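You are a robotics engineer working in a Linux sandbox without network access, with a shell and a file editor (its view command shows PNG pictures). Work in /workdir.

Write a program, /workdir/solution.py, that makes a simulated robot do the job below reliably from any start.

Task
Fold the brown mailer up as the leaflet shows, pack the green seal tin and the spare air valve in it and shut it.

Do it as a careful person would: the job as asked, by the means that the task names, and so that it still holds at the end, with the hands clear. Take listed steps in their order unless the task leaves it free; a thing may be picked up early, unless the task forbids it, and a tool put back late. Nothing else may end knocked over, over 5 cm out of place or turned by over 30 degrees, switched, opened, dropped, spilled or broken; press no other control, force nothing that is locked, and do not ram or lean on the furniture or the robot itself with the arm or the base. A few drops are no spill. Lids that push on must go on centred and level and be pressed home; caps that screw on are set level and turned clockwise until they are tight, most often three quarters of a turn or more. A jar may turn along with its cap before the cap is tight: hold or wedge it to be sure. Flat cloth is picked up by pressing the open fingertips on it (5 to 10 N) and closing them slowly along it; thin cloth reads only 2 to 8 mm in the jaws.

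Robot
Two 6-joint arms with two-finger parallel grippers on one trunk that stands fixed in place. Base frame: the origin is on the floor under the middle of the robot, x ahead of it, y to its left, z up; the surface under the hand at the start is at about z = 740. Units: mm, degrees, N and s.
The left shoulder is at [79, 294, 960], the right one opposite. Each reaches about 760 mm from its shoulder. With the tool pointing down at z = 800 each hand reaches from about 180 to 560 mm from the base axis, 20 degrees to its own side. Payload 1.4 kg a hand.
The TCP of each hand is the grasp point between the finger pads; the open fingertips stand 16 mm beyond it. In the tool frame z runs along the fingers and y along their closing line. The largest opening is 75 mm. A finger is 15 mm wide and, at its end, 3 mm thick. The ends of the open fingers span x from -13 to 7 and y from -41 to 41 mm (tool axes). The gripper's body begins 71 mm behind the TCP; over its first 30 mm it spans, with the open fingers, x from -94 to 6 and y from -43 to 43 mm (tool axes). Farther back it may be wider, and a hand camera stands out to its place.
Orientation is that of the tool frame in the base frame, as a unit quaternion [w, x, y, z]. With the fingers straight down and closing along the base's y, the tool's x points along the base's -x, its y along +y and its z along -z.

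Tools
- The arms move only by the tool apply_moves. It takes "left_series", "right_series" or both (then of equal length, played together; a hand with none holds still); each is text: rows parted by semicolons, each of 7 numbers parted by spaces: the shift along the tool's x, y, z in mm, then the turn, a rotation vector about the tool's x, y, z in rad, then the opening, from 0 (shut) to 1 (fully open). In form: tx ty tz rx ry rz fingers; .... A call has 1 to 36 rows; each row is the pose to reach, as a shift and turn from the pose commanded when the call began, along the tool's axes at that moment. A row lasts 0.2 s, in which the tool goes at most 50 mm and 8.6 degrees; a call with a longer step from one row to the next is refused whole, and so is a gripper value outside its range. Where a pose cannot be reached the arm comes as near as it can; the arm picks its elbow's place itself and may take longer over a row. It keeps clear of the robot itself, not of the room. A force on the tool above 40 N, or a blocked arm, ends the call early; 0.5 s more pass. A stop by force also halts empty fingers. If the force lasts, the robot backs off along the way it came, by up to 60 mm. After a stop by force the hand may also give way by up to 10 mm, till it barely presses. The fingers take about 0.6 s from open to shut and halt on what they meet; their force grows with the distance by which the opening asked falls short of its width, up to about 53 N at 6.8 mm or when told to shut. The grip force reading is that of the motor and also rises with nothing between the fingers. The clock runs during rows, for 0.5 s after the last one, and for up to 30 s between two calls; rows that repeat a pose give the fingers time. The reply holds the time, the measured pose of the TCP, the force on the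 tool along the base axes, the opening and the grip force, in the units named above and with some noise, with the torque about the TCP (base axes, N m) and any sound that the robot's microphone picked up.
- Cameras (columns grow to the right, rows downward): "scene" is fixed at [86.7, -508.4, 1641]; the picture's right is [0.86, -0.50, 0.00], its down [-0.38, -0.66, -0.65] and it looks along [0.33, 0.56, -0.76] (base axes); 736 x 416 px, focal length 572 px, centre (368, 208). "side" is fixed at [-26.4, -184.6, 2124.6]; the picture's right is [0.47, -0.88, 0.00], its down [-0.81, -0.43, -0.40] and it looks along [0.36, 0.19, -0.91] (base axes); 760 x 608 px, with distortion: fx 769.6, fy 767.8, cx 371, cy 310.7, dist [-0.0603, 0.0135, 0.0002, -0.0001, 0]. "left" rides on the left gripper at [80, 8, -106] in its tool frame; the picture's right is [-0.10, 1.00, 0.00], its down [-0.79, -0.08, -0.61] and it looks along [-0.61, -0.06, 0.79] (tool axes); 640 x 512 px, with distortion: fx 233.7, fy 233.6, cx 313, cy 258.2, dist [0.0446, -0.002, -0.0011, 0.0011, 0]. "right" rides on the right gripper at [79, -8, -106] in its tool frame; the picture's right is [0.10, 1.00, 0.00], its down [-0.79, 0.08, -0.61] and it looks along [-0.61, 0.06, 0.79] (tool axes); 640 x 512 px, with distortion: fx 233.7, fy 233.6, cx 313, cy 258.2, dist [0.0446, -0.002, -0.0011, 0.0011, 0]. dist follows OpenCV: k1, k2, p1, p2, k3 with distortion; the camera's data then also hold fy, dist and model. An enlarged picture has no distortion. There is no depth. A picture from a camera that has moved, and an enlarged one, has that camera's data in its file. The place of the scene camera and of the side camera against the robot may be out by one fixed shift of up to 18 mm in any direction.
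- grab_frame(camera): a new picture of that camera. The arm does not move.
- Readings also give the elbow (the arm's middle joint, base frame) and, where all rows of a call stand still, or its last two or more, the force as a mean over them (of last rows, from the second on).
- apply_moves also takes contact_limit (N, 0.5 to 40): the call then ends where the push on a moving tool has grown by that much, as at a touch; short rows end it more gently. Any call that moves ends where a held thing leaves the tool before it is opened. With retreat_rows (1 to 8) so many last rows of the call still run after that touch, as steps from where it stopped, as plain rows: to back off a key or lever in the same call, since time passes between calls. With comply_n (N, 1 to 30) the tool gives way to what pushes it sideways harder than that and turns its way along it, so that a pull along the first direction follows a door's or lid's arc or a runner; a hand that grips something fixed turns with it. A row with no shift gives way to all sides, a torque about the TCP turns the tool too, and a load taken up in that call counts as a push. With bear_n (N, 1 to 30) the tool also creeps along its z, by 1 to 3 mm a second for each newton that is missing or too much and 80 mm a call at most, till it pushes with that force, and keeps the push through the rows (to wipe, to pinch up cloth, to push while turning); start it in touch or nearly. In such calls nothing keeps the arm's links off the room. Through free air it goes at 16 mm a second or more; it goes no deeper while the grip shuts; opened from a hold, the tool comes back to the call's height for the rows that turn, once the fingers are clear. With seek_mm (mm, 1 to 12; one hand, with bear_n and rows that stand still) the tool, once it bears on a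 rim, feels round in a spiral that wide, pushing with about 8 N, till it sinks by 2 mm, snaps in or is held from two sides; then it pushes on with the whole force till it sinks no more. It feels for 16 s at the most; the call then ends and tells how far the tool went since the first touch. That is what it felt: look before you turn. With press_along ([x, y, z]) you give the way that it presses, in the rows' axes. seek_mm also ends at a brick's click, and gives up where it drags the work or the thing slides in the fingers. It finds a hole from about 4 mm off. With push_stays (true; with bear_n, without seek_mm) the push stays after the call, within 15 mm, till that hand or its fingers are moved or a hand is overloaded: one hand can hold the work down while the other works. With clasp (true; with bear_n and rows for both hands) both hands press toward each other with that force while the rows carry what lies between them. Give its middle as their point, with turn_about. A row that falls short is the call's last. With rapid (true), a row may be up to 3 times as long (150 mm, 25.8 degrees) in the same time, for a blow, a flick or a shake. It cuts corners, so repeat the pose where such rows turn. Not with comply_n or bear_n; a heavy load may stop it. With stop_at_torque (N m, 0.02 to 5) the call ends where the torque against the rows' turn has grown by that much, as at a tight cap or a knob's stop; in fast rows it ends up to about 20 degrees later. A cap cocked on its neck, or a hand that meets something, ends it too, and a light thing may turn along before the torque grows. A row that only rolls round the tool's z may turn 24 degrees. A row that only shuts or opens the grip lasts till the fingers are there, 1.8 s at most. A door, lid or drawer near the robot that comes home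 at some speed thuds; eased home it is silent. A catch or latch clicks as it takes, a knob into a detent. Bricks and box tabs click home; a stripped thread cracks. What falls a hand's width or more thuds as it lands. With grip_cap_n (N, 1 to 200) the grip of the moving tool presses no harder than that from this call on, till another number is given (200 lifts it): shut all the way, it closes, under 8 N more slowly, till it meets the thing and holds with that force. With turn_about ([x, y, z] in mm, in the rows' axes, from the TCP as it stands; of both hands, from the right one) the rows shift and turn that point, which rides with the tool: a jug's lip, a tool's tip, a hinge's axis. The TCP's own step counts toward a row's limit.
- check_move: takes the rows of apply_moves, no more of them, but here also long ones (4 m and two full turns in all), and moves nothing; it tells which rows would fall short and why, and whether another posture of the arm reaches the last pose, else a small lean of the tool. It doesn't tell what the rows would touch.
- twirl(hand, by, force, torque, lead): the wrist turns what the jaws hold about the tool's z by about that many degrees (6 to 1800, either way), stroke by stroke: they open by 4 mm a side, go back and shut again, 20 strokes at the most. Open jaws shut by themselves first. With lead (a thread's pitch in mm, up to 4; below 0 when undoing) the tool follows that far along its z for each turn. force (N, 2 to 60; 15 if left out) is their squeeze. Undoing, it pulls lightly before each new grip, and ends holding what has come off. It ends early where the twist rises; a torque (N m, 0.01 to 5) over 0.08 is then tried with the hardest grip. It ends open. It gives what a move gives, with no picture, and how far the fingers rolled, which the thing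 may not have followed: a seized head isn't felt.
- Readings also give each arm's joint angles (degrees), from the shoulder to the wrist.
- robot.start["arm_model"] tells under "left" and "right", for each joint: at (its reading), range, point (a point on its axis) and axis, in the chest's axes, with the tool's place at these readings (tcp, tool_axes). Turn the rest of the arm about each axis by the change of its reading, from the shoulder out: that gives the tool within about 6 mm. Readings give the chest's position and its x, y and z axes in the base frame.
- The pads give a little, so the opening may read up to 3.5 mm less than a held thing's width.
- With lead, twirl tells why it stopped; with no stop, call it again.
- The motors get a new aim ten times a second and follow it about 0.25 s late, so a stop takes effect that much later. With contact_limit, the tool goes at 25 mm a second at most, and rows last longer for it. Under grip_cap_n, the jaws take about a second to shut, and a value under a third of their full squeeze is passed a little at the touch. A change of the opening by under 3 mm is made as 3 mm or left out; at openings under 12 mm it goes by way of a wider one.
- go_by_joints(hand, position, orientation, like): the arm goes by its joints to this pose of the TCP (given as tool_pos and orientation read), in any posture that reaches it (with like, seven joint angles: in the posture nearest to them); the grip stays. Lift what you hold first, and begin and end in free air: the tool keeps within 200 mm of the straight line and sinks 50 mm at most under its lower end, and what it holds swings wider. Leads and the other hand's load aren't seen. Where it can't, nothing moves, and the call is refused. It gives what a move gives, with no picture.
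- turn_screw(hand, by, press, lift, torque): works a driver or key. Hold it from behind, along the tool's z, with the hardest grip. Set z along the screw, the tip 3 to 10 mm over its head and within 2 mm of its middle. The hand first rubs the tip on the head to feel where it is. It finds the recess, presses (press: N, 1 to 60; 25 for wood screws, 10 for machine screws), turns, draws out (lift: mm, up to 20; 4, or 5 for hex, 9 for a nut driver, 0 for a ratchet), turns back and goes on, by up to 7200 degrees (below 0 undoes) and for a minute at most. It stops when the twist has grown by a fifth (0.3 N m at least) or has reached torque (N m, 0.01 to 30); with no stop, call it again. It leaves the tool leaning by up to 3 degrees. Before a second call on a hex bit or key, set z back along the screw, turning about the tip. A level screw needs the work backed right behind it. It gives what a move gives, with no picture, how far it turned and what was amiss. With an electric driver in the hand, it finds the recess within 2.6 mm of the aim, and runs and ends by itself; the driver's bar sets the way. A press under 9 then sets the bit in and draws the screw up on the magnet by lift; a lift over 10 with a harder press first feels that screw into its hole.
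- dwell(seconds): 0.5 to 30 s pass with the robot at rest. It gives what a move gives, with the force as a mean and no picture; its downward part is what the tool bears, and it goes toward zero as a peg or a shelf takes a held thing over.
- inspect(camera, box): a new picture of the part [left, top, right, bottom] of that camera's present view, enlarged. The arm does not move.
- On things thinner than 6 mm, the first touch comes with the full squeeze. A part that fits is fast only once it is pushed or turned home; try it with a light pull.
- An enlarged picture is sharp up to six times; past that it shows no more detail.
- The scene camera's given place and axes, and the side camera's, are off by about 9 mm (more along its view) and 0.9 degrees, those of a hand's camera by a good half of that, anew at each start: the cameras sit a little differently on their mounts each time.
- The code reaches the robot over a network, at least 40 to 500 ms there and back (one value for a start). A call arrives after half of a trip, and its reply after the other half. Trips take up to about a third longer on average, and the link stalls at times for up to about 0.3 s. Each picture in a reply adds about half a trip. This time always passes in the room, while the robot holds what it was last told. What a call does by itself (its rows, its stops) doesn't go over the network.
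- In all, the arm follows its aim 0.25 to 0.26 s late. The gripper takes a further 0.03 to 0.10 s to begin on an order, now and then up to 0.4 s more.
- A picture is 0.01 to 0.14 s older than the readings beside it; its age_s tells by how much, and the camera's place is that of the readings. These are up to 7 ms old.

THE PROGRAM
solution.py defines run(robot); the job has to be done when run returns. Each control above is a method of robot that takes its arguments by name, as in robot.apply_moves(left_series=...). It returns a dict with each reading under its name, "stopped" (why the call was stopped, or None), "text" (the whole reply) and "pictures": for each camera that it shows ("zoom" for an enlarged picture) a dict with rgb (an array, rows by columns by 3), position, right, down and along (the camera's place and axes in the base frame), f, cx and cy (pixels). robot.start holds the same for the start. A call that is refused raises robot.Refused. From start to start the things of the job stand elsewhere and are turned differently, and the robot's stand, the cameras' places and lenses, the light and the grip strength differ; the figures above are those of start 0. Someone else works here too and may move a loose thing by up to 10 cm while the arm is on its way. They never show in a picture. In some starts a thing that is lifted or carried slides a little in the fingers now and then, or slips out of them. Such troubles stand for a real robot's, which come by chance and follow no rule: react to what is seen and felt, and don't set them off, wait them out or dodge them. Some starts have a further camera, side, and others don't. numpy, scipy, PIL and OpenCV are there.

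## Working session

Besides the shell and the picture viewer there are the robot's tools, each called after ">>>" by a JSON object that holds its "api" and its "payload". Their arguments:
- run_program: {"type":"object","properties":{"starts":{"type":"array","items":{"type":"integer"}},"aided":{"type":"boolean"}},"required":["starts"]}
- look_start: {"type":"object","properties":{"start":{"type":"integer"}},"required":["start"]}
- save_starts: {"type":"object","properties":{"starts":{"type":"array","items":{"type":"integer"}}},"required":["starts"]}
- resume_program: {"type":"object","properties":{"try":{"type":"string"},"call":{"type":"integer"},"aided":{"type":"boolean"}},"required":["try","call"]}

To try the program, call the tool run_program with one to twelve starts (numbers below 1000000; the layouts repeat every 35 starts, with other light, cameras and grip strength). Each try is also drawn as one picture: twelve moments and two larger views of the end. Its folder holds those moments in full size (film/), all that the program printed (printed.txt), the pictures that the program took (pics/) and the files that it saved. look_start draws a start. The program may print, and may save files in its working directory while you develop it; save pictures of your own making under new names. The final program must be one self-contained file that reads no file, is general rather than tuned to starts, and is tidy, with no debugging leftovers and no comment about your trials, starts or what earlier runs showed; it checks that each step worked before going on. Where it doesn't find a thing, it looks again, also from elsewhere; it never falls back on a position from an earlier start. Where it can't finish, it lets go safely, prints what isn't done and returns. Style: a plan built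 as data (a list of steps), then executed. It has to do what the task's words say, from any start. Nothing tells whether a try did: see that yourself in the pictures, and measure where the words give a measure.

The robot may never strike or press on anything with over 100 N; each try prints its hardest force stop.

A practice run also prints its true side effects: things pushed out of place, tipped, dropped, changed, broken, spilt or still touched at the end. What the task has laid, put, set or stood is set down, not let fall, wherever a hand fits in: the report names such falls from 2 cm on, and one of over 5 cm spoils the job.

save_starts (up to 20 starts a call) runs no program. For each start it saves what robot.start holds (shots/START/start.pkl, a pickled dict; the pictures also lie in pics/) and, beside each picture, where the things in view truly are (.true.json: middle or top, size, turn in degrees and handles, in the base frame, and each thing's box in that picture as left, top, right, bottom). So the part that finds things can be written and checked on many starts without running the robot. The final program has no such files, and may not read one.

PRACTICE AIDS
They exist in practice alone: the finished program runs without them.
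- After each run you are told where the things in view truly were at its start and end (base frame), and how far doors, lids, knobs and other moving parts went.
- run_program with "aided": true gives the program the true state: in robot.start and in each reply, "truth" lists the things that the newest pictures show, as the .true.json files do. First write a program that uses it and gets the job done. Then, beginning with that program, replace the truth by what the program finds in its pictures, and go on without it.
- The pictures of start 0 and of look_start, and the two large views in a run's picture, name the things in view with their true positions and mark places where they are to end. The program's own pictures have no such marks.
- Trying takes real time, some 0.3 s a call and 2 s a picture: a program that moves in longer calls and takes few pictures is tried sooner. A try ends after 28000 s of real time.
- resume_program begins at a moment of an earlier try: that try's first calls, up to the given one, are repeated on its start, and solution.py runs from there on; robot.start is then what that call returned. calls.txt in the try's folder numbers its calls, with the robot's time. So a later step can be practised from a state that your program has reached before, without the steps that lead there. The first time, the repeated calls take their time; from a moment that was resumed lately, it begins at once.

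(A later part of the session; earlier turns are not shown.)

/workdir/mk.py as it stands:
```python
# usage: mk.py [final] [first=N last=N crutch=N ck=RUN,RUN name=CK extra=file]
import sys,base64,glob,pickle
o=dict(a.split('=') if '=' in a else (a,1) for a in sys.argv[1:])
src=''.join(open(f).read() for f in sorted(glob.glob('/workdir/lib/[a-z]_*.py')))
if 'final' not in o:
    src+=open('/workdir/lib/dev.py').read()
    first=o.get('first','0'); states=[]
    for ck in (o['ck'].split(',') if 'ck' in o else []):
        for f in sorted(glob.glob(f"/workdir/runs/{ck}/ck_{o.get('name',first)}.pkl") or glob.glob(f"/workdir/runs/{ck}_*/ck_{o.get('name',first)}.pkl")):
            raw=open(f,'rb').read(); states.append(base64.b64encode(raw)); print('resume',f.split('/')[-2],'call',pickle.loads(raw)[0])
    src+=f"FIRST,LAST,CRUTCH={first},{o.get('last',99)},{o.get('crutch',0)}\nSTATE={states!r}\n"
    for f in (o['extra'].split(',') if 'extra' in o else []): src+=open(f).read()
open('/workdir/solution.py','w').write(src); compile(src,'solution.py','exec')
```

>>> {"api": "run_program", "payload": {"starts": [67,68,43]}}

```text
start 67: the program ran to its end; ended at 963 s after 513 calls; force stops 0; side effects: none; picture: runs/149_start67/film.png
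truly, at the start (base frame, mm): brown mailer middle [468.0, 74.0, 741.0], turned -65.0 degrees; green seal tin middle [494.0, 482.0, 748.0], turned -166.0 degrees; brown mailer inside top [471.0, 76.0, 743.0], turned -65.0 degrees; spare air valve middle [664.0, -114.0, 749.0], turned -169.0 degrees; brown mailer left inner wall middle [386.0, 247.0, 741.0], turned to -0.0 degrees (shut 90.0, open 0.0); brown mailer left wall top middle [400.0, 217.0, 741.0], turned to -0.0 degrees (shut 90.0, open 0.0); brown mailer left front ear middle [347.0, 141.0, 741.0], turned to -0.0 degrees (shut 90.0, open 0.0); brown mailer left outer wall middle [415.0, 186.0, 741.0], turned to -0.0 degrees (shut 90.0, open 0.0); brown mailer left back ear middle [493.0, 210.0, 741.0], turned to 0.0 degrees (shut 90.0, open 0.0); brown mailer front wall middle [394.0, 39.0, 741.0], turned to 0.0 degrees (shut 90.0, open 0.0); brown mailer left lid wing middle [570.0, 238.0, 741.0], turned to 0.0 degrees (shut 90.0, open 0.0); brown mailer back wall middle [542.0, 109.0, 741.0], turned to -0.0 degrees (shut 90.0, open 0.0); brown mailer lid middle [615.0, 143.0, 741.0], turned to -0.0 degrees (shut 90.0, open 0.0); brown mailer right front ear middle [443.0, -62.0, 741.0], turned to -0.0 degrees (shut 90.0, open 0.0); brown mailer right outer wall middle [521.0, -38.0, 741.0], turned to -0.0 degrees (shut 90.0, open 0.0); brown mailer right back ear middle [589.0, 7.0, 741.0], turned to 0.0 degrees (shut 90.0, open 0.0)
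truly, at the end (base frame, mm): brown mailer middle [450.0, -18.0, 741.0], turned -108.0 degrees; green seal tin middle [457.0, 8.0, 751.0], turned 177.0 degrees; brown mailer inside top [454.0, -19.0, 743.0], turned -108.0 degrees; spare air valve middle [433.0, -49.0, 752.0], turned 160.0 degrees; brown mailer right wall top middle [421.0, -103.0, 803.0], turned to 82.0 degrees (shut 90.0, open 0.0); brown mailer right front ear middle [394.0, -94.0, 771.0], turned to 89.5 degrees (shut 90.0, open 0.0); brown mailer right outer wall middle [420.0, -107.0, 772.0], turned to 89.6 degrees (shut 90.0, open 0.0); brown mailer right inner wall middle [423.0, -100.0, 774.0], turned to 97.3 degrees (shut 90.0, open 0.0); brown mailer right lid wing middle [426.0, -94.0, 778.0], turned to 95.2 degrees (shut 90.0, open 0.0); brown mailer right back ear middle [448.0, -112.0, 770.0], turned to 89.5 degrees (shut 90.0, open 0.0); brown mailer left front ear middle [450.0, 77.0, 771.0], turned to 89.5 degrees (shut 90.0, open 0.0); brown mailer left wall top middle [478.0, 68.0, 803.0], turned to 81.7 degrees (shut 90.0, open 0.0); brown mailer left outer wall middle [479.0, 71.0, 772.0], turned to 89.6 degrees (shut 90.0, open 0.0); brown mailer left inner wall middle [477.0, 64.0, 774.0], turned to 97.5 degrees (shut 90.0, open 0.0); brown mailer left lid wing middle [476.0, 58.0, 778.0], turned to 95.0 degrees (shut 90.0, open 0.0); brown mailer front wall middle [401.0, -1.0, 772.0], turned to 89.2 degrees (shut 90.0, open 0.0)
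truly, parts that move: brown mailer left inner wall turns from 90 (shut) to 0 (open) degrees: -0 at the start, -0 to 110.9 on the way, 97.5 at the end; brown mailer left wall top turns from 90 (shut) to 0 (open) degrees: -0 at the start, -0 to 99.7 on the way, 81.7 at the end; brown mailer left front ear turns from 90 (shut) to 0 (open) degrees: -0 at the start, -21.5 to 164.8 on the way, 89.5 at the end; brown mailer left outer wall turns from 90 (shut) to 0 (open) degrees: -0 at the start, -2.4 to 90.4 on the way, 89.6 at the end; brown mailer left back ear turns from 90 (shut) to 0 (open) degrees: 0 at the start, -0.1 to 155.7 on the way, 89.5 at the end; brown mailer front wall turns from 90 (shut) to 0 (open) degrees: 0 at the start, -5.3 to 145.8 on the way, 89.2 at the end; brown mailer left lid wing turns from 90 (shut) to 0 (open) degrees: 0 at the start, 0 to 162 on the way, 95 at the end; brown mailer back wall turns from 90 (shut) to 0 (open) degrees: -0 at the start, -0 to 136.9 on the way, 91.2 at the end
The mailer is folded, packed and shut.

start 68: the program ran to its end; ended at 753 s after 485 calls; force stops 0; side effects: none; picture: runs/149_start68/film.png
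truly, at the start (base frame, mm): brown mailer middle [404.0, 35.0, 741.0], turned -115.0 degrees; green seal tin middle [362.0, 298.0, 748.0], turned 155.0 degrees; brown mailer inside top [407.0, 34.0, 743.0], turned -115.0 degrees; spare air valve middle [414.0, -302.0, 749.0], turned -6.0 degrees; brown mailer right inner wall middle [324.0, -138.0, 741.0], turned to -0.0 degrees (shut 90.0, open 0.0); brown mailer right wall top middle [338.0, -108.0, 741.0], turned to -0.0 degrees (shut 90.0, open 0.0); brown mailer right outer wall middle [352.0, -77.0, 741.0], turned to -0.0 degrees (shut 90.0, open 0.0); brown mailer right front ear middle [283.0, -33.0, 741.0], turned to -0.0 degrees (shut 90.0, open 0.0); brown mailer right back ear middle [430.0, -101.0, 741.0], turned to 0.0 degrees (shut 90.0, open 0.0); brown mailer front wall middle [329.0, 69.0, 741.0], turned to 0.0 degrees (shut 90.0, open 0.0); brown mailer right lid wing middle [508.0, -127.0, 741.0], turned to 0.0 degrees (shut 90.0, open 0.0); brown mailer back wall middle [478.0, 1.0, 741.0], turned to -0.0 degrees (shut 90.0, open 0.0); brown mailer lid middle [551.0, -33.0, 741.0], turned to -0.0 degrees (shut 90.0, open 0.0); brown mailer left front ear middle [377.0, 171.0, 741.0], turned to -0.0 degrees (shut 90.0, open 0.0); brown mailer left outer wall middle [455.0, 148.0, 741.0], turned to -0.0 degrees (shut 90.0, open 0.0); brown mailer left back ear middle [524.0, 104.0, 741.0], turned to 0.0 degrees (shut 90.0, open 0.0)
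truly, at the end (base frame, mm): brown mailer middle [445.0, -26.0, 741.0], turned -113.0 degrees; green seal tin middle [456.0, -3.0, 751.0], turned 130.0 degrees; brown mailer inside top [449.0, -27.0, 743.0], turned -113.0 degrees; brown mailer right wall top middle [410.0, -109.0, 803.0], turned to 82.1 degrees (shut 90.0, open 0.0); brown mailer right outer wall middle [409.0, -112.0, 772.0], turned to 89.6 degrees (shut 90.0, open 0.0); brown mailer right front ear middle [383.0, -97.0, 771.0], turned to 89.5 degrees (shut 90.0, open 0.0); brown mailer right inner wall middle [412.0, -105.0, 774.0], turned to 97.1 degrees (shut 90.0, open 0.0); brown mailer right lid wing middle [415.0, -101.0, 778.0], turned to 91.2 degrees (shut 90.0, open 0.0); brown mailer right back ear middle [436.0, -120.0, 770.0], turned to 89.5 degrees (shut 90.0, open 0.0); brown mailer left front ear middle [454.0, 69.0, 771.0], turned to 89.5 degrees (shut 90.0, open 0.0); brown mailer left wall top middle [481.0, 58.0, 803.0], turned to 80.9 degrees (shut 90.0, open 0.0); brown mailer left outer wall middle [482.0, 61.0, 772.0], turned to 89.6 degrees (shut 90.0, open 0.0); brown mailer left inner wall middle [479.0, 54.0, 774.0], turned to 98.4 degrees (shut 90.0, open 0.0); brown mailer left lid wing middle [478.0, 48.0, 778.0], turned to 94.7 degrees (shut 90.0, open 0.0); brown mailer front wall middle [398.0, -5.0, 772.0], turned to 89.2 degrees (shut 90.0, open 0.0); brown mailer lid middle [446.0, -26.0, 800.0], turned to 91.5 degrees (shut 90.0, open 0.0)
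truly, parts that move: brown mailer right inner wall turns from 90 (shut) to 0 (open) degrees: -0 at the start, -0.1 to 111.1 on the way, 97.1 at the end; brown mailer right wall top turns from 90 (shut) to 0 (open) degrees: -0 at the start, -0.1 to 97.6 on the way, 82.1 at the end; brown mailer right outer wall turns from 90 (shut) to 0 (open) degrees: -0 at the start, -1.7 to 90.4 on the way, 89.6 at the end; brown mailer right front ear turns from 90 (shut) to 0 (open) degrees: -0 at the start, -18.7 to 165.7 on the way, 89.5 at the end; brown mailer right back ear turns from 90 (shut) to 0 (open) degrees: 0 at the start, -0.1 to 153.1 on the way, 89.5 at the end; brown mailer front wall turns from 90 (shut) to 0 (open) degrees: 0 at the start, -4.4 to 144.8 on the way, 89.2 at the end; brown mailer right lid wing turns from 90 (shut) to 0 (open) degrees: 0 at the start, 0 to 156.5 on the way, 91.2 at the end; brown mailer back wall turns from 90 (shut) to 0 (open) degrees: -0 at the start, -0 to 136.4 on the way, 91.2 at the end
The mailer is folded, packed and shut.

start 43: the program ran to its end; ended at 757 s after 495 calls; force stops 0; side effects: none; picture: runs/149_start43/film.png
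truly, at the start (base frame, mm): brown mailer middle [367.0, -88.0, 741.0], turned -74.0 degrees; green seal tin middle [231.0, 227.0, 748.0], turned -59.0 degrees; brown mailer inside top [371.0, -87.0, 743.0], turned -74.0 degrees; spare air valve middle [278.0, -334.0, 749.0], turned -161.0 degrees; brown mailer left front ear middle [259.0, -1.0, 741.0], turned to -0.0 degrees (shut 90.0, open 0.0); brown mailer left wall top middle [324.0, 64.0, 741.0], turned to -0.0 degrees (shut 90.0, open 0.0); brown mailer left outer wall middle [333.0, 31.0, 741.0], turned to -0.0 degrees (shut 90.0, open 0.0); brown mailer left inner wall middle [315.0, 96.0, 741.0], turned to -0.0 degrees (shut 90.0, open 0.0); brown mailer right front ear middle [320.0, -218.0, 741.0], turned to -0.0 degrees (shut 90.0, open 0.0); brown mailer left back ear middle [414.0, 42.0, 741.0], turned to 0.0 degrees (shut 90.0, open 0.0); brown mailer front wall middle [288.0, -110.0, 741.0], turned to 0.0 degrees (shut 90.0, open 0.0); brown mailer right outer wall middle [400.0, -207.0, 741.0], turned to -0.0 degrees (shut 90.0, open 0.0); brown mailer right wall top middle [409.0, -240.0, 741.0], turned to -0.0 degrees (shut 90.0, open 0.0); brown mailer right inner wall middle [418.0, -272.0, 741.0], turned to -0.0 degrees (shut 90.0, open 0.0); brown mailer right back ear middle [475.0, -175.0, 741.0], turned to 0.0 degrees (shut 90.0, open 0.0); brown mailer back wall middle [446.0, -66.0, 741.0], turned to -0.0 degrees (shut 90.0, open 0.0)
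truly, at the end (base frame, mm): brown mailer middle [447.0, -22.0, 741.0], turned -115.0 degrees; green seal tin middle [465.0, 2.0, 751.0], turned 5.0 degrees; brown mailer inside top [451.0, -24.0, 743.0], turned -115.0 degrees; spare air valve middle [432.0, -50.0, 752.0], turned 152.0 degrees; brown mailer right wall top middle [409.0, -104.0, 803.0], turned to 84.7 degrees (shut 90.0, open 0.0); brown mailer right outer wall middle [408.0, -107.0, 772.0], turned to 89.6 degrees (shut 90.0, open 0.0); brown mailer right front ear middle [383.0, -92.0, 771.0], turned to 89.4 degrees (shut 90.0, open 0.0); brown mailer right inner wall middle [411.0, -101.0, 773.0], turned to 94.6 degrees (shut 90.0, open 0.0); brown mailer right lid wing middle [415.0, -96.0, 778.0], turned to 94.3 degrees (shut 90.0, open 0.0); brown mailer left front ear middle [459.0, 72.0, 771.0], turned to 89.5 degrees (shut 90.0, open 0.0); brown mailer left wall top middle [486.0, 59.0, 803.0], turned to 83.2 degrees (shut 90.0, open 0.0); brown mailer front wall middle [400.0, 0.0, 772.0], turned to 89.2 degrees (shut 90.0, open 0.0); brown mailer tuck flap middle [403.0, -2.0, 771.0], turned to 88.1 degrees (shut 90.0, open 0.0); brown mailer left lid wing middle [483.0, 50.0, 778.0], turned to 94.5 degrees (shut 90.0, open 0.0); brown mailer left outer wall middle [487.0, 62.0, 772.0], turned to 89.6 degrees (shut 90.0, open 0.0); brown mailer left inner wall middle [484.0, 56.0, 774.0], turned to 96.1 degrees (shut 90.0, open 0.0)
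truly, parts that move: brown mailer left front ear turns from 90 (shut) to 0 (open) degrees: -0 at the start, -22.1 to 166.3 on the way, 89.5 at the end; brown mailer left wall top turns from 90 (shut) to 0 (open) degrees: -0 at the start, -0 to 98.4 on the way, 83.2 at the end; brown mailer left outer wall turns from 90 (shut) to 0 (open) degrees: -0 at the start, -1.4 to 90.4 on the way, 89.6 at the end; brown mailer left inner wall turns from 90 (shut) to 0 (open) degrees: -0 at the start, -0 to 111.9 on the way, 96.1 at the end; brown mailer right front ear turns from 90 (shut) to 0 (open) degrees: -0 at the start, -22.1 to 163.7 on the way, 89.4 at the end; brown mailer left back ear turns from 90 (shut) to 0 (open) degrees: 0 at the start, -0.2 to 154.4 on the way, 89.5 at the end; brown mailer front wall turns from 90 (shut) to 0 (open) degrees: 0 at the start, -1.6 to 146.1 on the way, 89.2 at the end; brown mailer right outer wall turns from 90 (shut) to 0 (open) degrees: -0 at the start, -1.8 to 90.4 on the way, 89.6 at the end
The mailer is folded, packed and shut.
```

```bash
cd /workdir; cp solution.py final_149.py; cat runs/149_start*/printed.txt
```

```text
The mailer is folded, packed and shut.
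The mailer is folded, packed and shut.
The mailer is folded, packed and shut.
```

View /workdir/runs/149_start67/film.png

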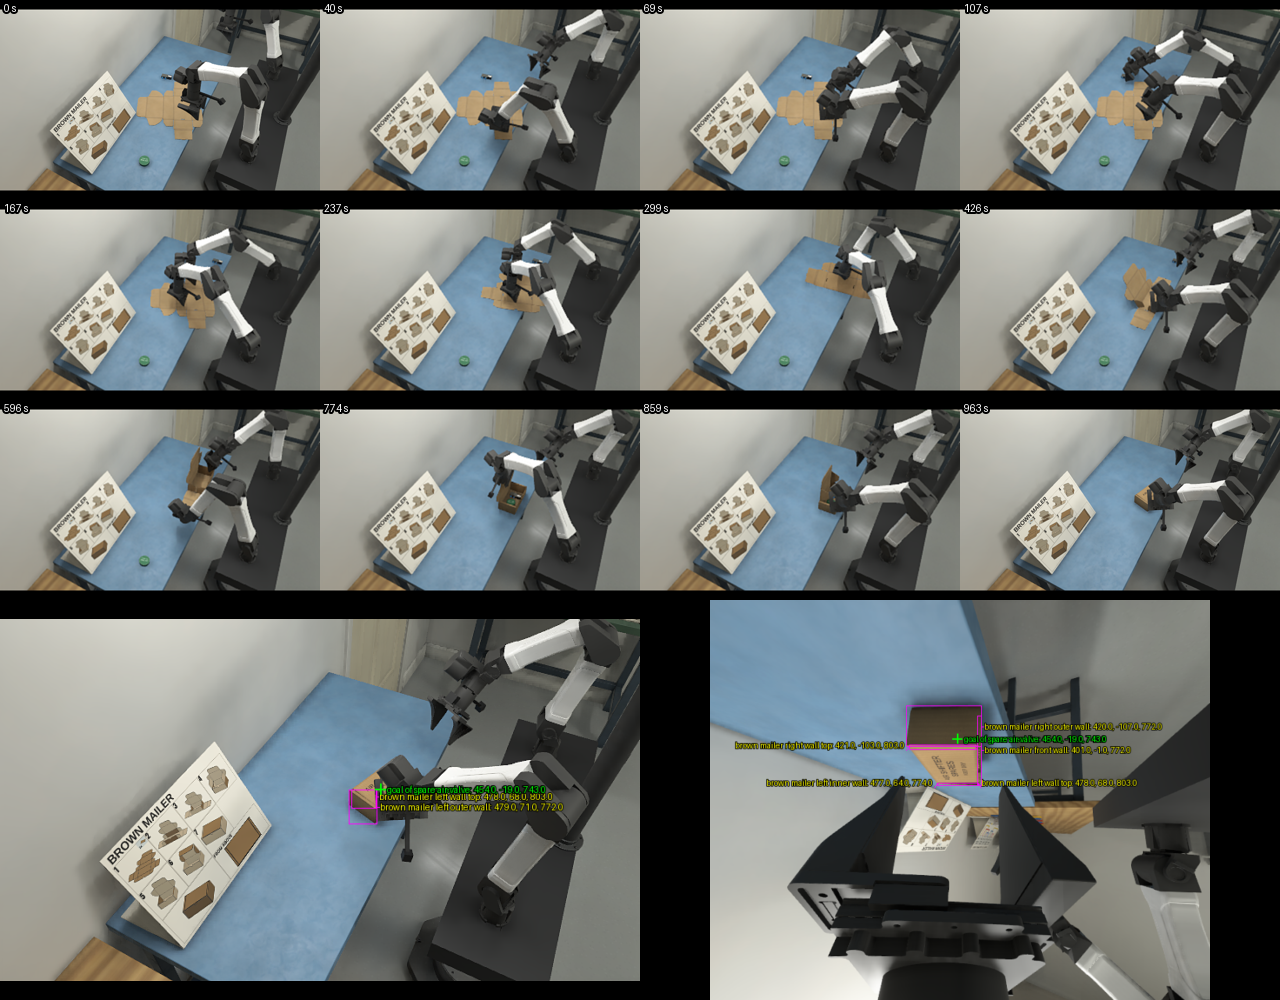

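```bash
cd /workdir; python3 mk.py
```

```text
(no output)
```

>>> {"api": "run_program", "payload": {"starts": [45,53,54,57,58,60,63,65,35,36,37,38]}}

```text
start 45: the program ran to its end; ended at 116 s after 79 calls; force stops 0; side effects: none; picture: runs/150_start45/film.png
truly, at the start (base frame, mm): brown mailer middle [517.0, 24.0, 741.0], turned 73.0 degrees; green seal tin middle [496.0, 315.0, 748.0], turned -101.0 degrees; brown mailer inside top [514.0, 26.0, 743.0], turned 73.0 degrees; spare air valve middle [717.0, -259.0, 749.0], turned -33.0 degrees; brown mailer right lid wing middle [393.0, 172.0, 741.0], turned to 0.0 degrees (shut 90.0, open 0.0); brown mailer left inner wall middle [461.0, -158.0, 741.0], turned to -0.0 degrees (shut 90.0, open 0.0)
truly, at the end (base frame, mm): brown mailer middle [517.0, 24.0, 741.0], turned 73.0 degrees; green seal tin middle [496.0, 315.0, 748.0], turned -101.0 degrees; brown mailer inside top [514.0, 26.0, 743.0], turned 73.0 degrees; spare air valve middle [421.0, -413.0, 749.0], turned 2.0 degrees; brown mailer right lid wing middle [393.0, 172.0, 741.0], turned to 0.0 degrees (shut 90.0, open 0.0); brown mailer left inner wall middle [461.0, -158.0, 741.0], turned to -0.0 degrees (shut 90.0, open 0.0); brown mailer left wall top middle [471.0, -126.0, 741.0], turned to -0.0 degrees (shut 90.0, open 0.0); brown mailer left back ear middle [407.0, -59.0, 741.0], turned to 0.0 degrees (shut 90.0, open 0.0); brown mailer right back ear middle [474.0, 156.0, 741.0], turned to 0.0 degrees (shut 90.0, open 0.0); brown mailer lid middle [362.0, 72.0, 741.0], turned to -0.0 degrees (shut 90.0, open 0.0); brown mailer tuck flap middle [289.0, 95.0, 741.0], turned to -0.0 degrees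 (shut 90.0, open 0.0); brown mailer left outer wall middle [481.0, -94.0, 741.0], turned to -0.0 degrees (shut 90.0, open 0.0); brown mailer left lid wing middle [331.0, -27.0, 741.0], turned to 0.0 degrees (shut 90.0, open 0.0); brown mailer back wall middle [439.0, 49.0, 741.0], turned to -0.0 degrees (shut 90.0, open 0.0); brown mailer right outer wall middle [554.0, 143.0, 741.0], turned to -0.0 degrees (shut 90.0, open 0.0); brown mailer left front ear middle [561.0, -107.0, 741.0], turned to -0.0 degrees (shut 90.0, open 0.0)
truly, parts that move: brown mailer right lid wing turns from 90 (shut) to 0 (open) degrees: 0 at the start, 0 to 0 on the way, 0 at the end; brown mailer left inner wall turns from 90 (shut) to 0 (open) degrees: -0 at the start, -0 to -0 on the way, -0 at the end; brown mailer tuck flap turns from 90 (shut) to 0 (open) degrees: -0 at the start, -0 to -0 on the way, -0 at the end; brown mailer lid turns from 90 (shut) to 0 (open) degrees: -0 at the start, -0 to -0 on the way, -0 at the end; brown mailer right back ear turns from 90 (shut) to 0 (open) degrees: 0 at the start, 0 to 0 on the way, 0 at the end; brown mailer back wall turns from 90 (shut) to 0 (open) degrees: -0 at the start, -0 to -0 on the way, -0 at the end; brown mailer left lid wing turns from 90 (shut) to 0 (open) degrees: 0 at the start, 0 to 0 on the way, 0 at the end; brown mailer right outer wall turns from 90 (shut) to 0 (open) degrees: -0 at the start, -0 to -0 on the way, -0 at the end
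~~^^
  File "solution.py", line 1074, in find_blank
    return self.locate()
           ~~~~~~~~~~~^^
  File "solution.py", line 1050, in locate
    fits = [fit_mailer(views, self.mailer, loose, doubt)]
            ~~~~~~~~~~^^^^^^^^^^^^^^^^^^^^^^^^^^^^^^^^^^
  File "solution.py", line 1979, in fit_mailer
    log(' loc', rec['where'], m.place.round().astype(int), ' '.join(f'{abbr(n)}={m.angles[n]:.0f}' for n in loose), f'mis {mis:.2f}', 'BAD' * (mis > 0.07)); return m, mis
                                                                                                                                      ~~~~~~^~~~~~~~~~~~~~
TypeError: can't multiply sequence by non-int of type 'numpy.bool'

start 53: the program ran to its end; ended at 149 s after 97 calls; force stops 0; side effects: none; picture: runs/150_start53/film.png
truly, at the start (base frame, mm): brown mailer middle [490.0, -124.0, 741.0], turned 119.0 degrees; green seal tin middle [311.0, 140.0, 748.0], turned -163.0 degrees; brown mailer inside top [486.0, -126.0, 743.0], turned 119.0 degrees; spare air valve middle [452.0, -477.0, 749.0], turned -10.0 degrees; brown mailer lid middle [347.0, -202.0, 741.0], turned to -0.0 degrees (shut 90.0, open 0.0); brown mailer tuck flap middle [280.0, -239.0, 741.0], turned to -0.0 degrees (shut 90.0, open 0.0); brown mailer left lid wing middle [397.0, -294.0, 741.0], turned to 0.0 degrees (shut 90.0, open 0.0); brown mailer back wall middle [418.0, -164.0, 741.0], turned to -0.0 degrees (shut 90.0, open 0.0); brown mailer right lid wing middle [297.0, -111.0, 741.0], turned to 0.0 degrees (shut 90.0, open 0.0); brown mailer left back ear middle [473.0, -262.0, 741.0], turned to 0.0 degrees (shut 90.0, open 0.0); brown mailer right back ear middle [365.0, -64.0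, 741.0], turned to 0.0 degrees (shut 90.0, open 0.0); brown mailer right inner wall middle [398.0, 43.0, 741.0], turned to -0.0 degrees (shut 90.0, open 0.0); brown mailer right wall top middle [414.0, 14.0, 741.0], turned to -0.0 degrees (shut 90.0, open 0.0); brown mailer right outer wall middle [430.0, -16.0, 741.0], turned to -0.0 degrees (shut 90.0, open 0.0); brown mailer left outer wall middle [549.0, -233.0, 741.0], turned to -0.0 degrees (shut 90.0, open 0.0); brown mailer left wall top middle [566.0, -263.0, 741.0], turned to -0.0 degrees (shut 90.0, open 0.0)
truly, at the end (base frame, mm): brown mailer middle [490.0, -124.0, 741.0], turned 119.0 degrees; green seal tin middle [387.0, 291.0, 748.0], turned -133.0 degrees; brown mailer inside top [486.0, -126.0, 743.0], turned 119.0 degrees; spare air valve middle [387.0, -524.0, 749.0], turned 1.0 degrees; brown mailer left lid wing middle [397.0, -294.0, 741.0], turned to 0.0 degrees (shut 90.0, open 0.0); brown mailer right inner wall middle [398.0, 43.0, 741.0], turned to -0.0 degrees (shut 90.0, open 0.0); brown mailer right wall top middle [414.0, 14.0, 741.0], turned to -0.0 degrees (shut 90.0, open 0.0); brown mailer tuck flap middle [280.0, -239.0, 741.0], turned to -0.0 degrees (shut 90.0, open 0.0); brown mailer lid middle [347.0, -202.0, 741.0], turned to -0.0 degrees (shut 90.0, open 0.0); brown mailer right outer wall middle [430.0, -16.0, 741.0], turned to -0.0 degrees (shut 90.0, open 0.0); brown mailer left back ear middle [473.0, -262.0, 741.0], turned to 0.0 degrees (shut 90.0, open 0.0); brown mailer right back ear middle [365.0, -64.0, 741.0], turned to 0.0 degrees (shut 90.0, open 0.0); brown mailer back wall middle [418.0, -164.0, 741.0], turned to -0.0 degrees (shut 90.0, open 0.0);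 brown mailer right front ear middle [506.0, 13.0, 741.0], turned to -0.0 degrees (shut 90.0, open 0.0); brown mailer right lid wing middle [297.0, -111.0, 741.0], turned to 0.0 degrees (shut 90.0, open 0.0); brown mailer left outer wall middle [549.0, -233.0, 741.0], turned to -0.0 degrees (shut 90.0, open 0.0)
truly, parts that move: brown mailer lid turns from 90 (shut) to 0 (open) degrees: -0 at the start, -0 to -0 on the way, -0 at the end; brown mailer tuck flap turns from 90 (shut) to 0 (open) degrees: -0 at the start, -0 to -0 on the way, -0 at the end; brown mailer left lid wing turns from 90 (shut) to 0 (open) degrees: 0 at the start, 0 to 0 on the way, 0 at the end; brown mailer back wall turns from 90 (shut) to 0 (open) degrees: -0 at the start, -0 to -0 on the way, -0 at the end; brown mailer right lid wing turns from 90 (shut) to 0 (open) degrees: 0 at the start, 0 to 0 on the way, 0 at the end; brown mailer left back ear turns from 90 (shut) to 0 (open) degrees: 0 at the start, 0 to 0 on the way, 0 at the end; brown mailer right back ear turns from 90 (shut) to 0 (open) degrees: 0 at the start, 0 to 0 on the way, 0 at the end; brown mailer right inner wall turns from 90 (shut) to 0 (open) degrees: -0 at the start, -0 to -0 on the way, -0 at the end
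~~^^
  File "solution.py", line 1074, in find_blank
    return self.locate()
           ~~~~~~~~~~~^^
  File "solution.py", line 1050, in locate
    fits = [fit_mailer(views, self.mailer, loose, doubt)]
            ~~~~~~~~~~^^^^^^^^^^^^^^^^^^^^^^^^^^^^^^^^^^
  File "solution.py", line 1979, in fit_mailer
    log(' loc', rec['where'], m.place.round().astype(int), ' '.join(f'{abbr(n)}={m.angles[n]:.0f}' for n in loose), f'mis {mis:.2f}', 'BAD' * (mis > 0.07)); return m, mis
                                                                                                                                      ~~~~~~^~~~~~~~~~~~~~
TypeError: can't multiply sequence by non-int of type 'numpy.bool'

start 54: the program ran to its end; ended at 138 s after 94 calls; force stops 0; side effects: none; picture: runs/150_start54/film.png
truly, at the start (base frame, mm): brown mailer middle [422.0, -174.0, 741.0], turned -24.0 degrees; green seal tin middle [275.0, 237.0, 748.0], turned -75.0 degrees; brown mailer inside top [423.0, -170.0, 743.0], turned -24.0 degrees; spare air valve middle [301.0, -398.0, 749.0], turned 10.0 degrees; brown mailer front wall middle [389.0, -249.0, 741.0], turned to 0.0 degrees (shut 90.0, open 0.0); brown mailer left inner wall middle [247.0, -97.0, 741.0], turned to -0.0 degrees (shut 90.0, open 0.0); brown mailer left back ear middle [352.0, -55.0, 741.0], turned to 0.0 degrees (shut 90.0, open 0.0); brown mailer left wall top middle [278.0, -110.0, 741.0], turned to -0.0 degrees (shut 90.0, open 0.0); brown mailer left outer wall middle [309.0, -124.0, 741.0], turned to -0.0 degrees (shut 90.0, open 0.0); brown mailer left lid wing middle [393.0, 17.0, 741.0], turned to 0.0 degrees (shut 90.0, open 0.0); brown mailer left front ear middle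 [286.0, -202.0, 741.0], turned to -0.0 degrees (shut 90.0, open 0.0); brown mailer right front ear middle [492.0, -293.0, 741.0], turned to -0.0 degrees (shut 90.0, open 0.0); brown mailer right outer wall middle [535.0, -225.0, 741.0], turned to -0.0 degrees (shut 90.0, open 0.0); brown mailer back wall middle [455.0, -99.0, 741.0], turned to -0.0 degrees (shut 90.0, open 0.0); brown mailer right wall top middle [566.0, -238.0, 741.0], turned to -0.0 degrees (shut 90.0, open 0.0); brown mailer lid middle [488.0, -26.0, 741.0], turned to -0.0 degrees (shut 90.0, open 0.0)
truly, at the end (base frame, mm): brown mailer middle [422.0, -174.0, 741.0], turned -24.0 degrees; green seal tin middle [377.0, 301.0, 748.0], turned -15.0 degrees; brown mailer inside top [423.0, -170.0, 743.0], turned -24.0 degrees; spare air valve middle [405.0, -515.0, 749.0], turned 2.0 degrees; brown mailer left back ear middle [352.0, -55.0, 741.0], turned to 0.0 degrees (shut 90.0, open 0.0); brown mailer left lid wing middle [393.0, 17.0, 741.0], turned to 0.0 degrees (shut 90.0, open 0.0); brown mailer left wall top middle [278.0, -110.0, 741.0], turned to -0.0 degrees (shut 90.0, open 0.0); brown mailer left inner wall middle [247.0, -97.0, 741.0], turned to -0.0 degrees (shut 90.0, open 0.0); brown mailer left outer wall middle [309.0, -124.0, 741.0], turned to -0.0 degrees (shut 90.0, open 0.0); brown mailer front wall middle [389.0, -249.0, 741.0], turned to 0.0 degrees (shut 90.0, open 0.0); brown mailer back wall middle [455.0, -99.0, 741.0], turned to -0.0 degrees (shut 90.0, open 0.0); brown mailer lid middle [488.0, -26.0, 741.0], turned to -0.0 degrees (shut 90.0, open 0.0); brown mailer right front ear middle [492.0, -293.0, 741.0], turned to -0.0 degrees (shut 90.0, open 0.0);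 brown mailer left front ear middle [286.0, -202.0, 741.0], turned to -0.0 degrees (shut 90.0, open 0.0); brown mailer tuck flap middle [519.0, 44.0, 741.0], turned to -0.0 degrees (shut 90.0, open 0.0); brown mailer right outer wall middle [535.0, -225.0, 741.0], turned to -0.0 degrees (shut 90.0, open 0.0)
truly, parts that move: brown mailer front wall turns from 90 (shut) to 0 (open) degrees: 0 at the start, 0 to 0 on the way, 0 at the end; brown mailer left inner wall turns from 90 (shut) to 0 (open) degrees: -0 at the start, -0 to -0 on the way, -0 at the end; brown mailer left back ear turns from 90 (shut) to 0 (open) degrees: 0 at the start, 0 to 0 on the way, 0 at the end; brown mailer left wall top turns from 90 (shut) to 0 (open) degrees: -0 at the start, -0 to -0 on the way, -0 at the end; brown mailer left outer wall turns from 90 (shut) to 0 (open) degrees: -0 at the start, -0 to -0 on the way, -0 at the end; brown mailer left lid wing turns from 90 (shut) to 0 (open) degrees: 0 at the start, 0 to 0 on the way, 0 at the end; brown mailer left front ear turns from 90 (shut) to 0 (open) degrees: -0 at the start, -0 to -0 on the way, -0 at the end; brown mailer right front ear turns from 90 (shut) to 0 (open) degrees: -0 at the start, -0 to -0 on the way, -0 at the end
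~~^^
  File "solution.py", line 1074, in find_blank
    return self.locate()
           ~~~~~~~~~~~^^
  File "solution.py", line 1050, in locate
    fits = [fit_mailer(views, self.mailer, loose, doubt)]
            ~~~~~~~~~~^^^^^^^^^^^^^^^^^^^^^^^^^^^^^^^^^^
  File "solution.py", line 1979, in fit_mailer
    log(' loc', rec['where'], m.place.round().astype(int), ' '.join(f'{abbr(n)}={m.angles[n]:.0f}' for n in loose), f'mis {mis:.2f}', 'BAD' * (mis > 0.07)); return m, mis
                                                                                                                                      ~~~~~~^~~~~~~~~~~~~~
TypeError: can't multiply sequence by non-int of type 'numpy.bool'

start 57: the program ran to its end; ended at 149 s after 77 calls; force stops 0; side effects: none; picture: runs/150_start57/film.png
truly, at the start (base frame, mm): brown mailer middle [489.0, 186.0, 741.0], turned 13.0 degrees; green seal tin middle [543.0, 441.0, 748.0], turned 146.0 degrees; brown mailer inside top [488.0, 190.0, 743.0], turned 13.0 degrees; spare air valve middle [455.0, -147.0, 749.0], turned 176.0 degrees; brown mailer tuck flap middle [435.0, 419.0, 741.0], turned to -0.0 degrees (shut 90.0, open 0.0); brown mailer left lid wing middle [351.0, 321.0, 741.0], turned to 0.0 degrees (shut 90.0, open 0.0); brown mailer lid middle [452.0, 345.0, 741.0], turned to -0.0 degrees (shut 90.0, open 0.0); brown mailer left back ear middle [361.0, 240.0, 741.0], turned to 0.0 degrees (shut 90.0, open 0.0); brown mailer right lid wing middle [554.0, 368.0, 741.0], turned to 0.0 degrees (shut 90.0, open 0.0)
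truly, at the end (base frame, mm): brown mailer middle [489.0, 186.0, 741.0], turned 13.0 degrees; green seal tin middle [543.0, 441.0, 748.0], turned 146.0 degrees; brown mailer inside top [488.0, 190.0, 743.0], turned 13.0 degrees; spare air valve middle [391.0, -419.0, 749.0], turned 178.0 degrees; brown mailer left back ear middle [361.0, 240.0, 741.0], turned to 0.0 degrees (shut 90.0, open 0.0); brown mailer left lid wing middle [351.0, 321.0, 741.0], turned to 0.0 degrees (shut 90.0, open 0.0); brown mailer left outer wall middle [368.0, 158.0, 741.0], turned to -0.0 degrees (shut 90.0, open 0.0); brown mailer left wall top middle [335.0, 151.0, 741.0], turned to -0.0 degrees (shut 90.0, open 0.0); brown mailer back wall middle [470.0, 266.0, 741.0], turned to -0.0 degrees (shut 90.0, open 0.0); brown mailer left inner wall middle [303.0, 143.0, 741.0], turned to -0.0 degrees (shut 90.0, open 0.0); brown mailer lid middle [452.0, 345.0, 741.0], turned to -0.0 degrees (shut 90.0, open 0.0); brown mailer left front ear middle [397.0, 83.0, 741.0], turned to -0.0 degrees (shut 90.0, open 0.0); brown mailer tuck flap middle [435.0, 419.0, 741.0], turned to -0.0 degrees (shut 90.0, open 0.0); brown mailer front wall middle [507.0, 107.0, 741.0], turned to 0.0 degrees (shut 90.0, open 0.0); brown mailer right back ear middle [580.0, 290.0, 741.0], turned to 0.0 degrees (shut 90.0, open 0.0); brown mailer right lid wing middle [554.0, 368.0, 741.0], turned to 0.0 degrees (shut 90.0, open 0.0)
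truly, parts that move: brown mailer tuck flap turns from 90 (shut) to 0 (open) degrees: -0 at the start, -0 to -0 on the way, -0 at the end; brown mailer left lid wing turns from 90 (shut) to 0 (open) degrees: 0 at the start, 0 to 0 on the way, 0 at the end; brown mailer lid turns from 90 (shut) to 0 (open) degrees: -0 at the start, -0 to -0 on the way, -0 at the end; brown mailer left back ear turns from 90 (shut) to 0 (open) degrees: 0 at the start, 0 to 0 on the way, 0 at the end; brown mailer right lid wing turns from 90 (shut) to 0 (open) degrees: 0 at the start, 0 to 0 on the way, 0 at the end; brown mailer left wall top turns from 90 (shut) to 0 (open) degrees: -0 at the start, -0 to -0 on the way, -0 at the end; brown mailer left inner wall turns from 90 (shut) to 0 (open) degrees: -0 at the start, -0 to -0 on the way, -0 at the end; brown mailer left outer wall turns from 90 (shut) to 0 (open) degrees: -0 at the start, -0 to -0 on the way, -0 at the end
~~^^
  File "solution.py", line 1074, in find_blank
    return self.locate()
           ~~~~~~~~~~~^^
  File "solution.py", line 1050, in locate
    fits = [fit_mailer(views, self.mailer, loose, doubt)]
            ~~~~~~~~~~^^^^^^^^^^^^^^^^^^^^^^^^^^^^^^^^^^
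  File "solution.py", line 1979, in fit_mailer
    log(' loc', rec['where'], m.place.round().astype(int), ' '.join(f'{abbr(n)}={m.angles[n]:.0f}' for n in loose), f'mis {mis:.2f}', 'BAD' * (mis > 0.07)); return m, mis
                                                                                                                                      ~~~~~~^~~~~~~~~~~~~~
TypeError: can't multiply sequence by non-int of type 'numpy.bool'

start 58: the program ran to its end; ended at 117 s after 74 calls; force stops 0; side effects: none; picture: runs/150_start58/film.png
truly, at the start (base frame, mm): brown mailer middle [352.0, 67.0, 741.0], turned -2.0 degrees; green seal tin middle [358.0, 433.0, 748.0], turned 112.0 degrees; brown mailer inside top [352.0, 71.0, 743.0], turned -2.0 degrees; spare air valve middle [497.0, -167.0, 749.0], turned -153.0 degrees; brown mailer lid middle [359.0, 230.0, 741.0], turned to -0.0 degrees (shut 90.0, open 0.0); brown mailer left lid wing middle [254.0, 234.0, 741.0], turned to 0.0 degrees (shut 90.0, open 0.0); brown mailer back wall middle [355.0, 150.0, 741.0], turned to -0.0 degrees (shut 90.0, open 0.0); brown mailer tuck flap middle [362.0, 306.0, 741.0], turned to -0.0 degrees (shut 90.0, open 0.0); brown mailer left back ear middle [243.0, 152.0, 741.0], turned to 0.0 degrees (shut 90.0, open 0.0); brown mailer right lid wing middle [463.0, 226.0, 741.0], turned to 0.0 degrees (shut 90.0, open 0.0); brown mailer right back ear middle [468.0, 144.0, 741.0], turned to 0.0 degrees (shut 90.0, open 0.0); brown mailer left outer wall middle [228.0, 72.0, 741.0], turned to -0.0 degrees (shut 90.0, open 0.0); brown mailer left wall top middle [194.0, 74.0, 741.0], turned to -0.0 degrees (shut 90.0, open 0.0); brown mailer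 left inner wall middle [161.0, 75.0, 741.0], turned to -0.0 degrees (shut 90.0, open 0.0); brown mailer right outer wall middle [476.0, 63.0, 741.0], turned to -0.0 degrees (shut 90.0, open 0.0); brown mailer front wall middle [349.0, -14.0, 741.0], turned to 0.0 degrees (shut 90.0, open 0.0)
truly, at the end (base frame, mm): brown mailer middle [352.0, 67.0, 741.0], turned -2.0 degrees; green seal tin middle [358.0, 433.0, 748.0], turned 112.0 degrees; brown mailer inside top [352.0, 71.0, 743.0], turned -2.0 degrees; spare air valve middle [398.0, -425.0, 749.0], turned 178.0 degrees; brown mailer lid middle [359.0, 230.0, 741.0], turned to -0.0 degrees (shut 90.0, open 0.0); brown mailer left lid wing middle [254.0, 234.0, 741.0], turned to 0.0 degrees (shut 90.0, open 0.0); brown mailer tuck flap middle [362.0, 306.0, 741.0], turned to -0.0 degrees (shut 90.0, open 0.0); brown mailer back wall middle [355.0, 150.0, 741.0], turned to -0.0 degrees (shut 90.0, open 0.0); brown mailer left back ear middle [243.0, 152.0, 741.0], turned to 0.0 degrees (shut 90.0, open 0.0); brown mailer front wall middle [349.0, -14.0, 741.0], turned to 0.0 degrees (shut 90.0, open 0.0); brown mailer right lid wing middle [463.0, 226.0, 741.0], turned to 0.0 degrees (shut 90.0, open 0.0); brown mailer left front ear middle [237.0, -9.0, 741.0], turned to -0.0 degrees (shut 90.0, open 0.0); brown mailer right back ear middle [468.0, 144.0, 741.0], turned to 0.0 degrees (shut 90.0, open 0.0); brown mailer left outer wall middle [228.0, 72.0, 741.0], turned to -0.0 degrees (shut 90.0, open 0.0); brown mailer right front ear middle [461.0, -17.0, 741.0], turned to -0.0 degrees (shut 90.0, open 0.0); brown mailer left wall top middle [194.0, 74.0, 741.0], turned to -0.0 degrees (shut 90.0, open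 0.0)
truly, parts that move: brown mailer lid turns from 90 (shut) to 0 (open) degrees: -0 at the start, -0 to -0 on the way, -0 at the end; brown mailer left lid wing turns from 90 (shut) to 0 (open) degrees: 0 at the start, 0 to 0 on the way, 0 at the end; brown mailer back wall turns from 90 (shut) to 0 (open) degrees: -0 at the start, -0 to -0 on the way, -0 at the end; brown mailer tuck flap turns from 90 (shut) to 0 (open) degrees: -0 at the start, -0 to -0 on the way, -0 at the end; brown mailer left back ear turns from 90 (shut) to 0 (open) degrees: 0 at the start, 0 to 0 on the way, 0 at the end; brown mailer right lid wing turns from 90 (shut) to 0 (open) degrees: 0 at the start, 0 to 0 on the way, 0 at the end; brown mailer right back ear turns from 90 (shut) to 0 (open) degrees: 0 at the start, 0 to 0 on the way, 0 at the end; brown mailer left outer wall turns from 90 (shut) to 0 (open) degrees: -0 at the start, -0 to -0 on the way, -0 at the end
~~^^
  File "solution.py", line 1074, in find_blank
    return self.locate()
           ~~~~~~~~~~~^^
  File "solution.py", line 1050, in locate
    fits = [fit_mailer(views, self.mailer, loose, doubt)]
            ~~~~~~~~~~^^^^^^^^^^^^^^^^^^^^^^^^^^^^^^^^^^
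  File "solution.py", line 1979, in fit_mailer
    log(' loc', rec['where'], m.place.round().astype(int), ' '.join(f'{abbr(n)}={m.angles[n]:.0f}' for n in loose), f'mis {mis:.2f}', 'BAD' * (mis > 0.07)); return m, mis
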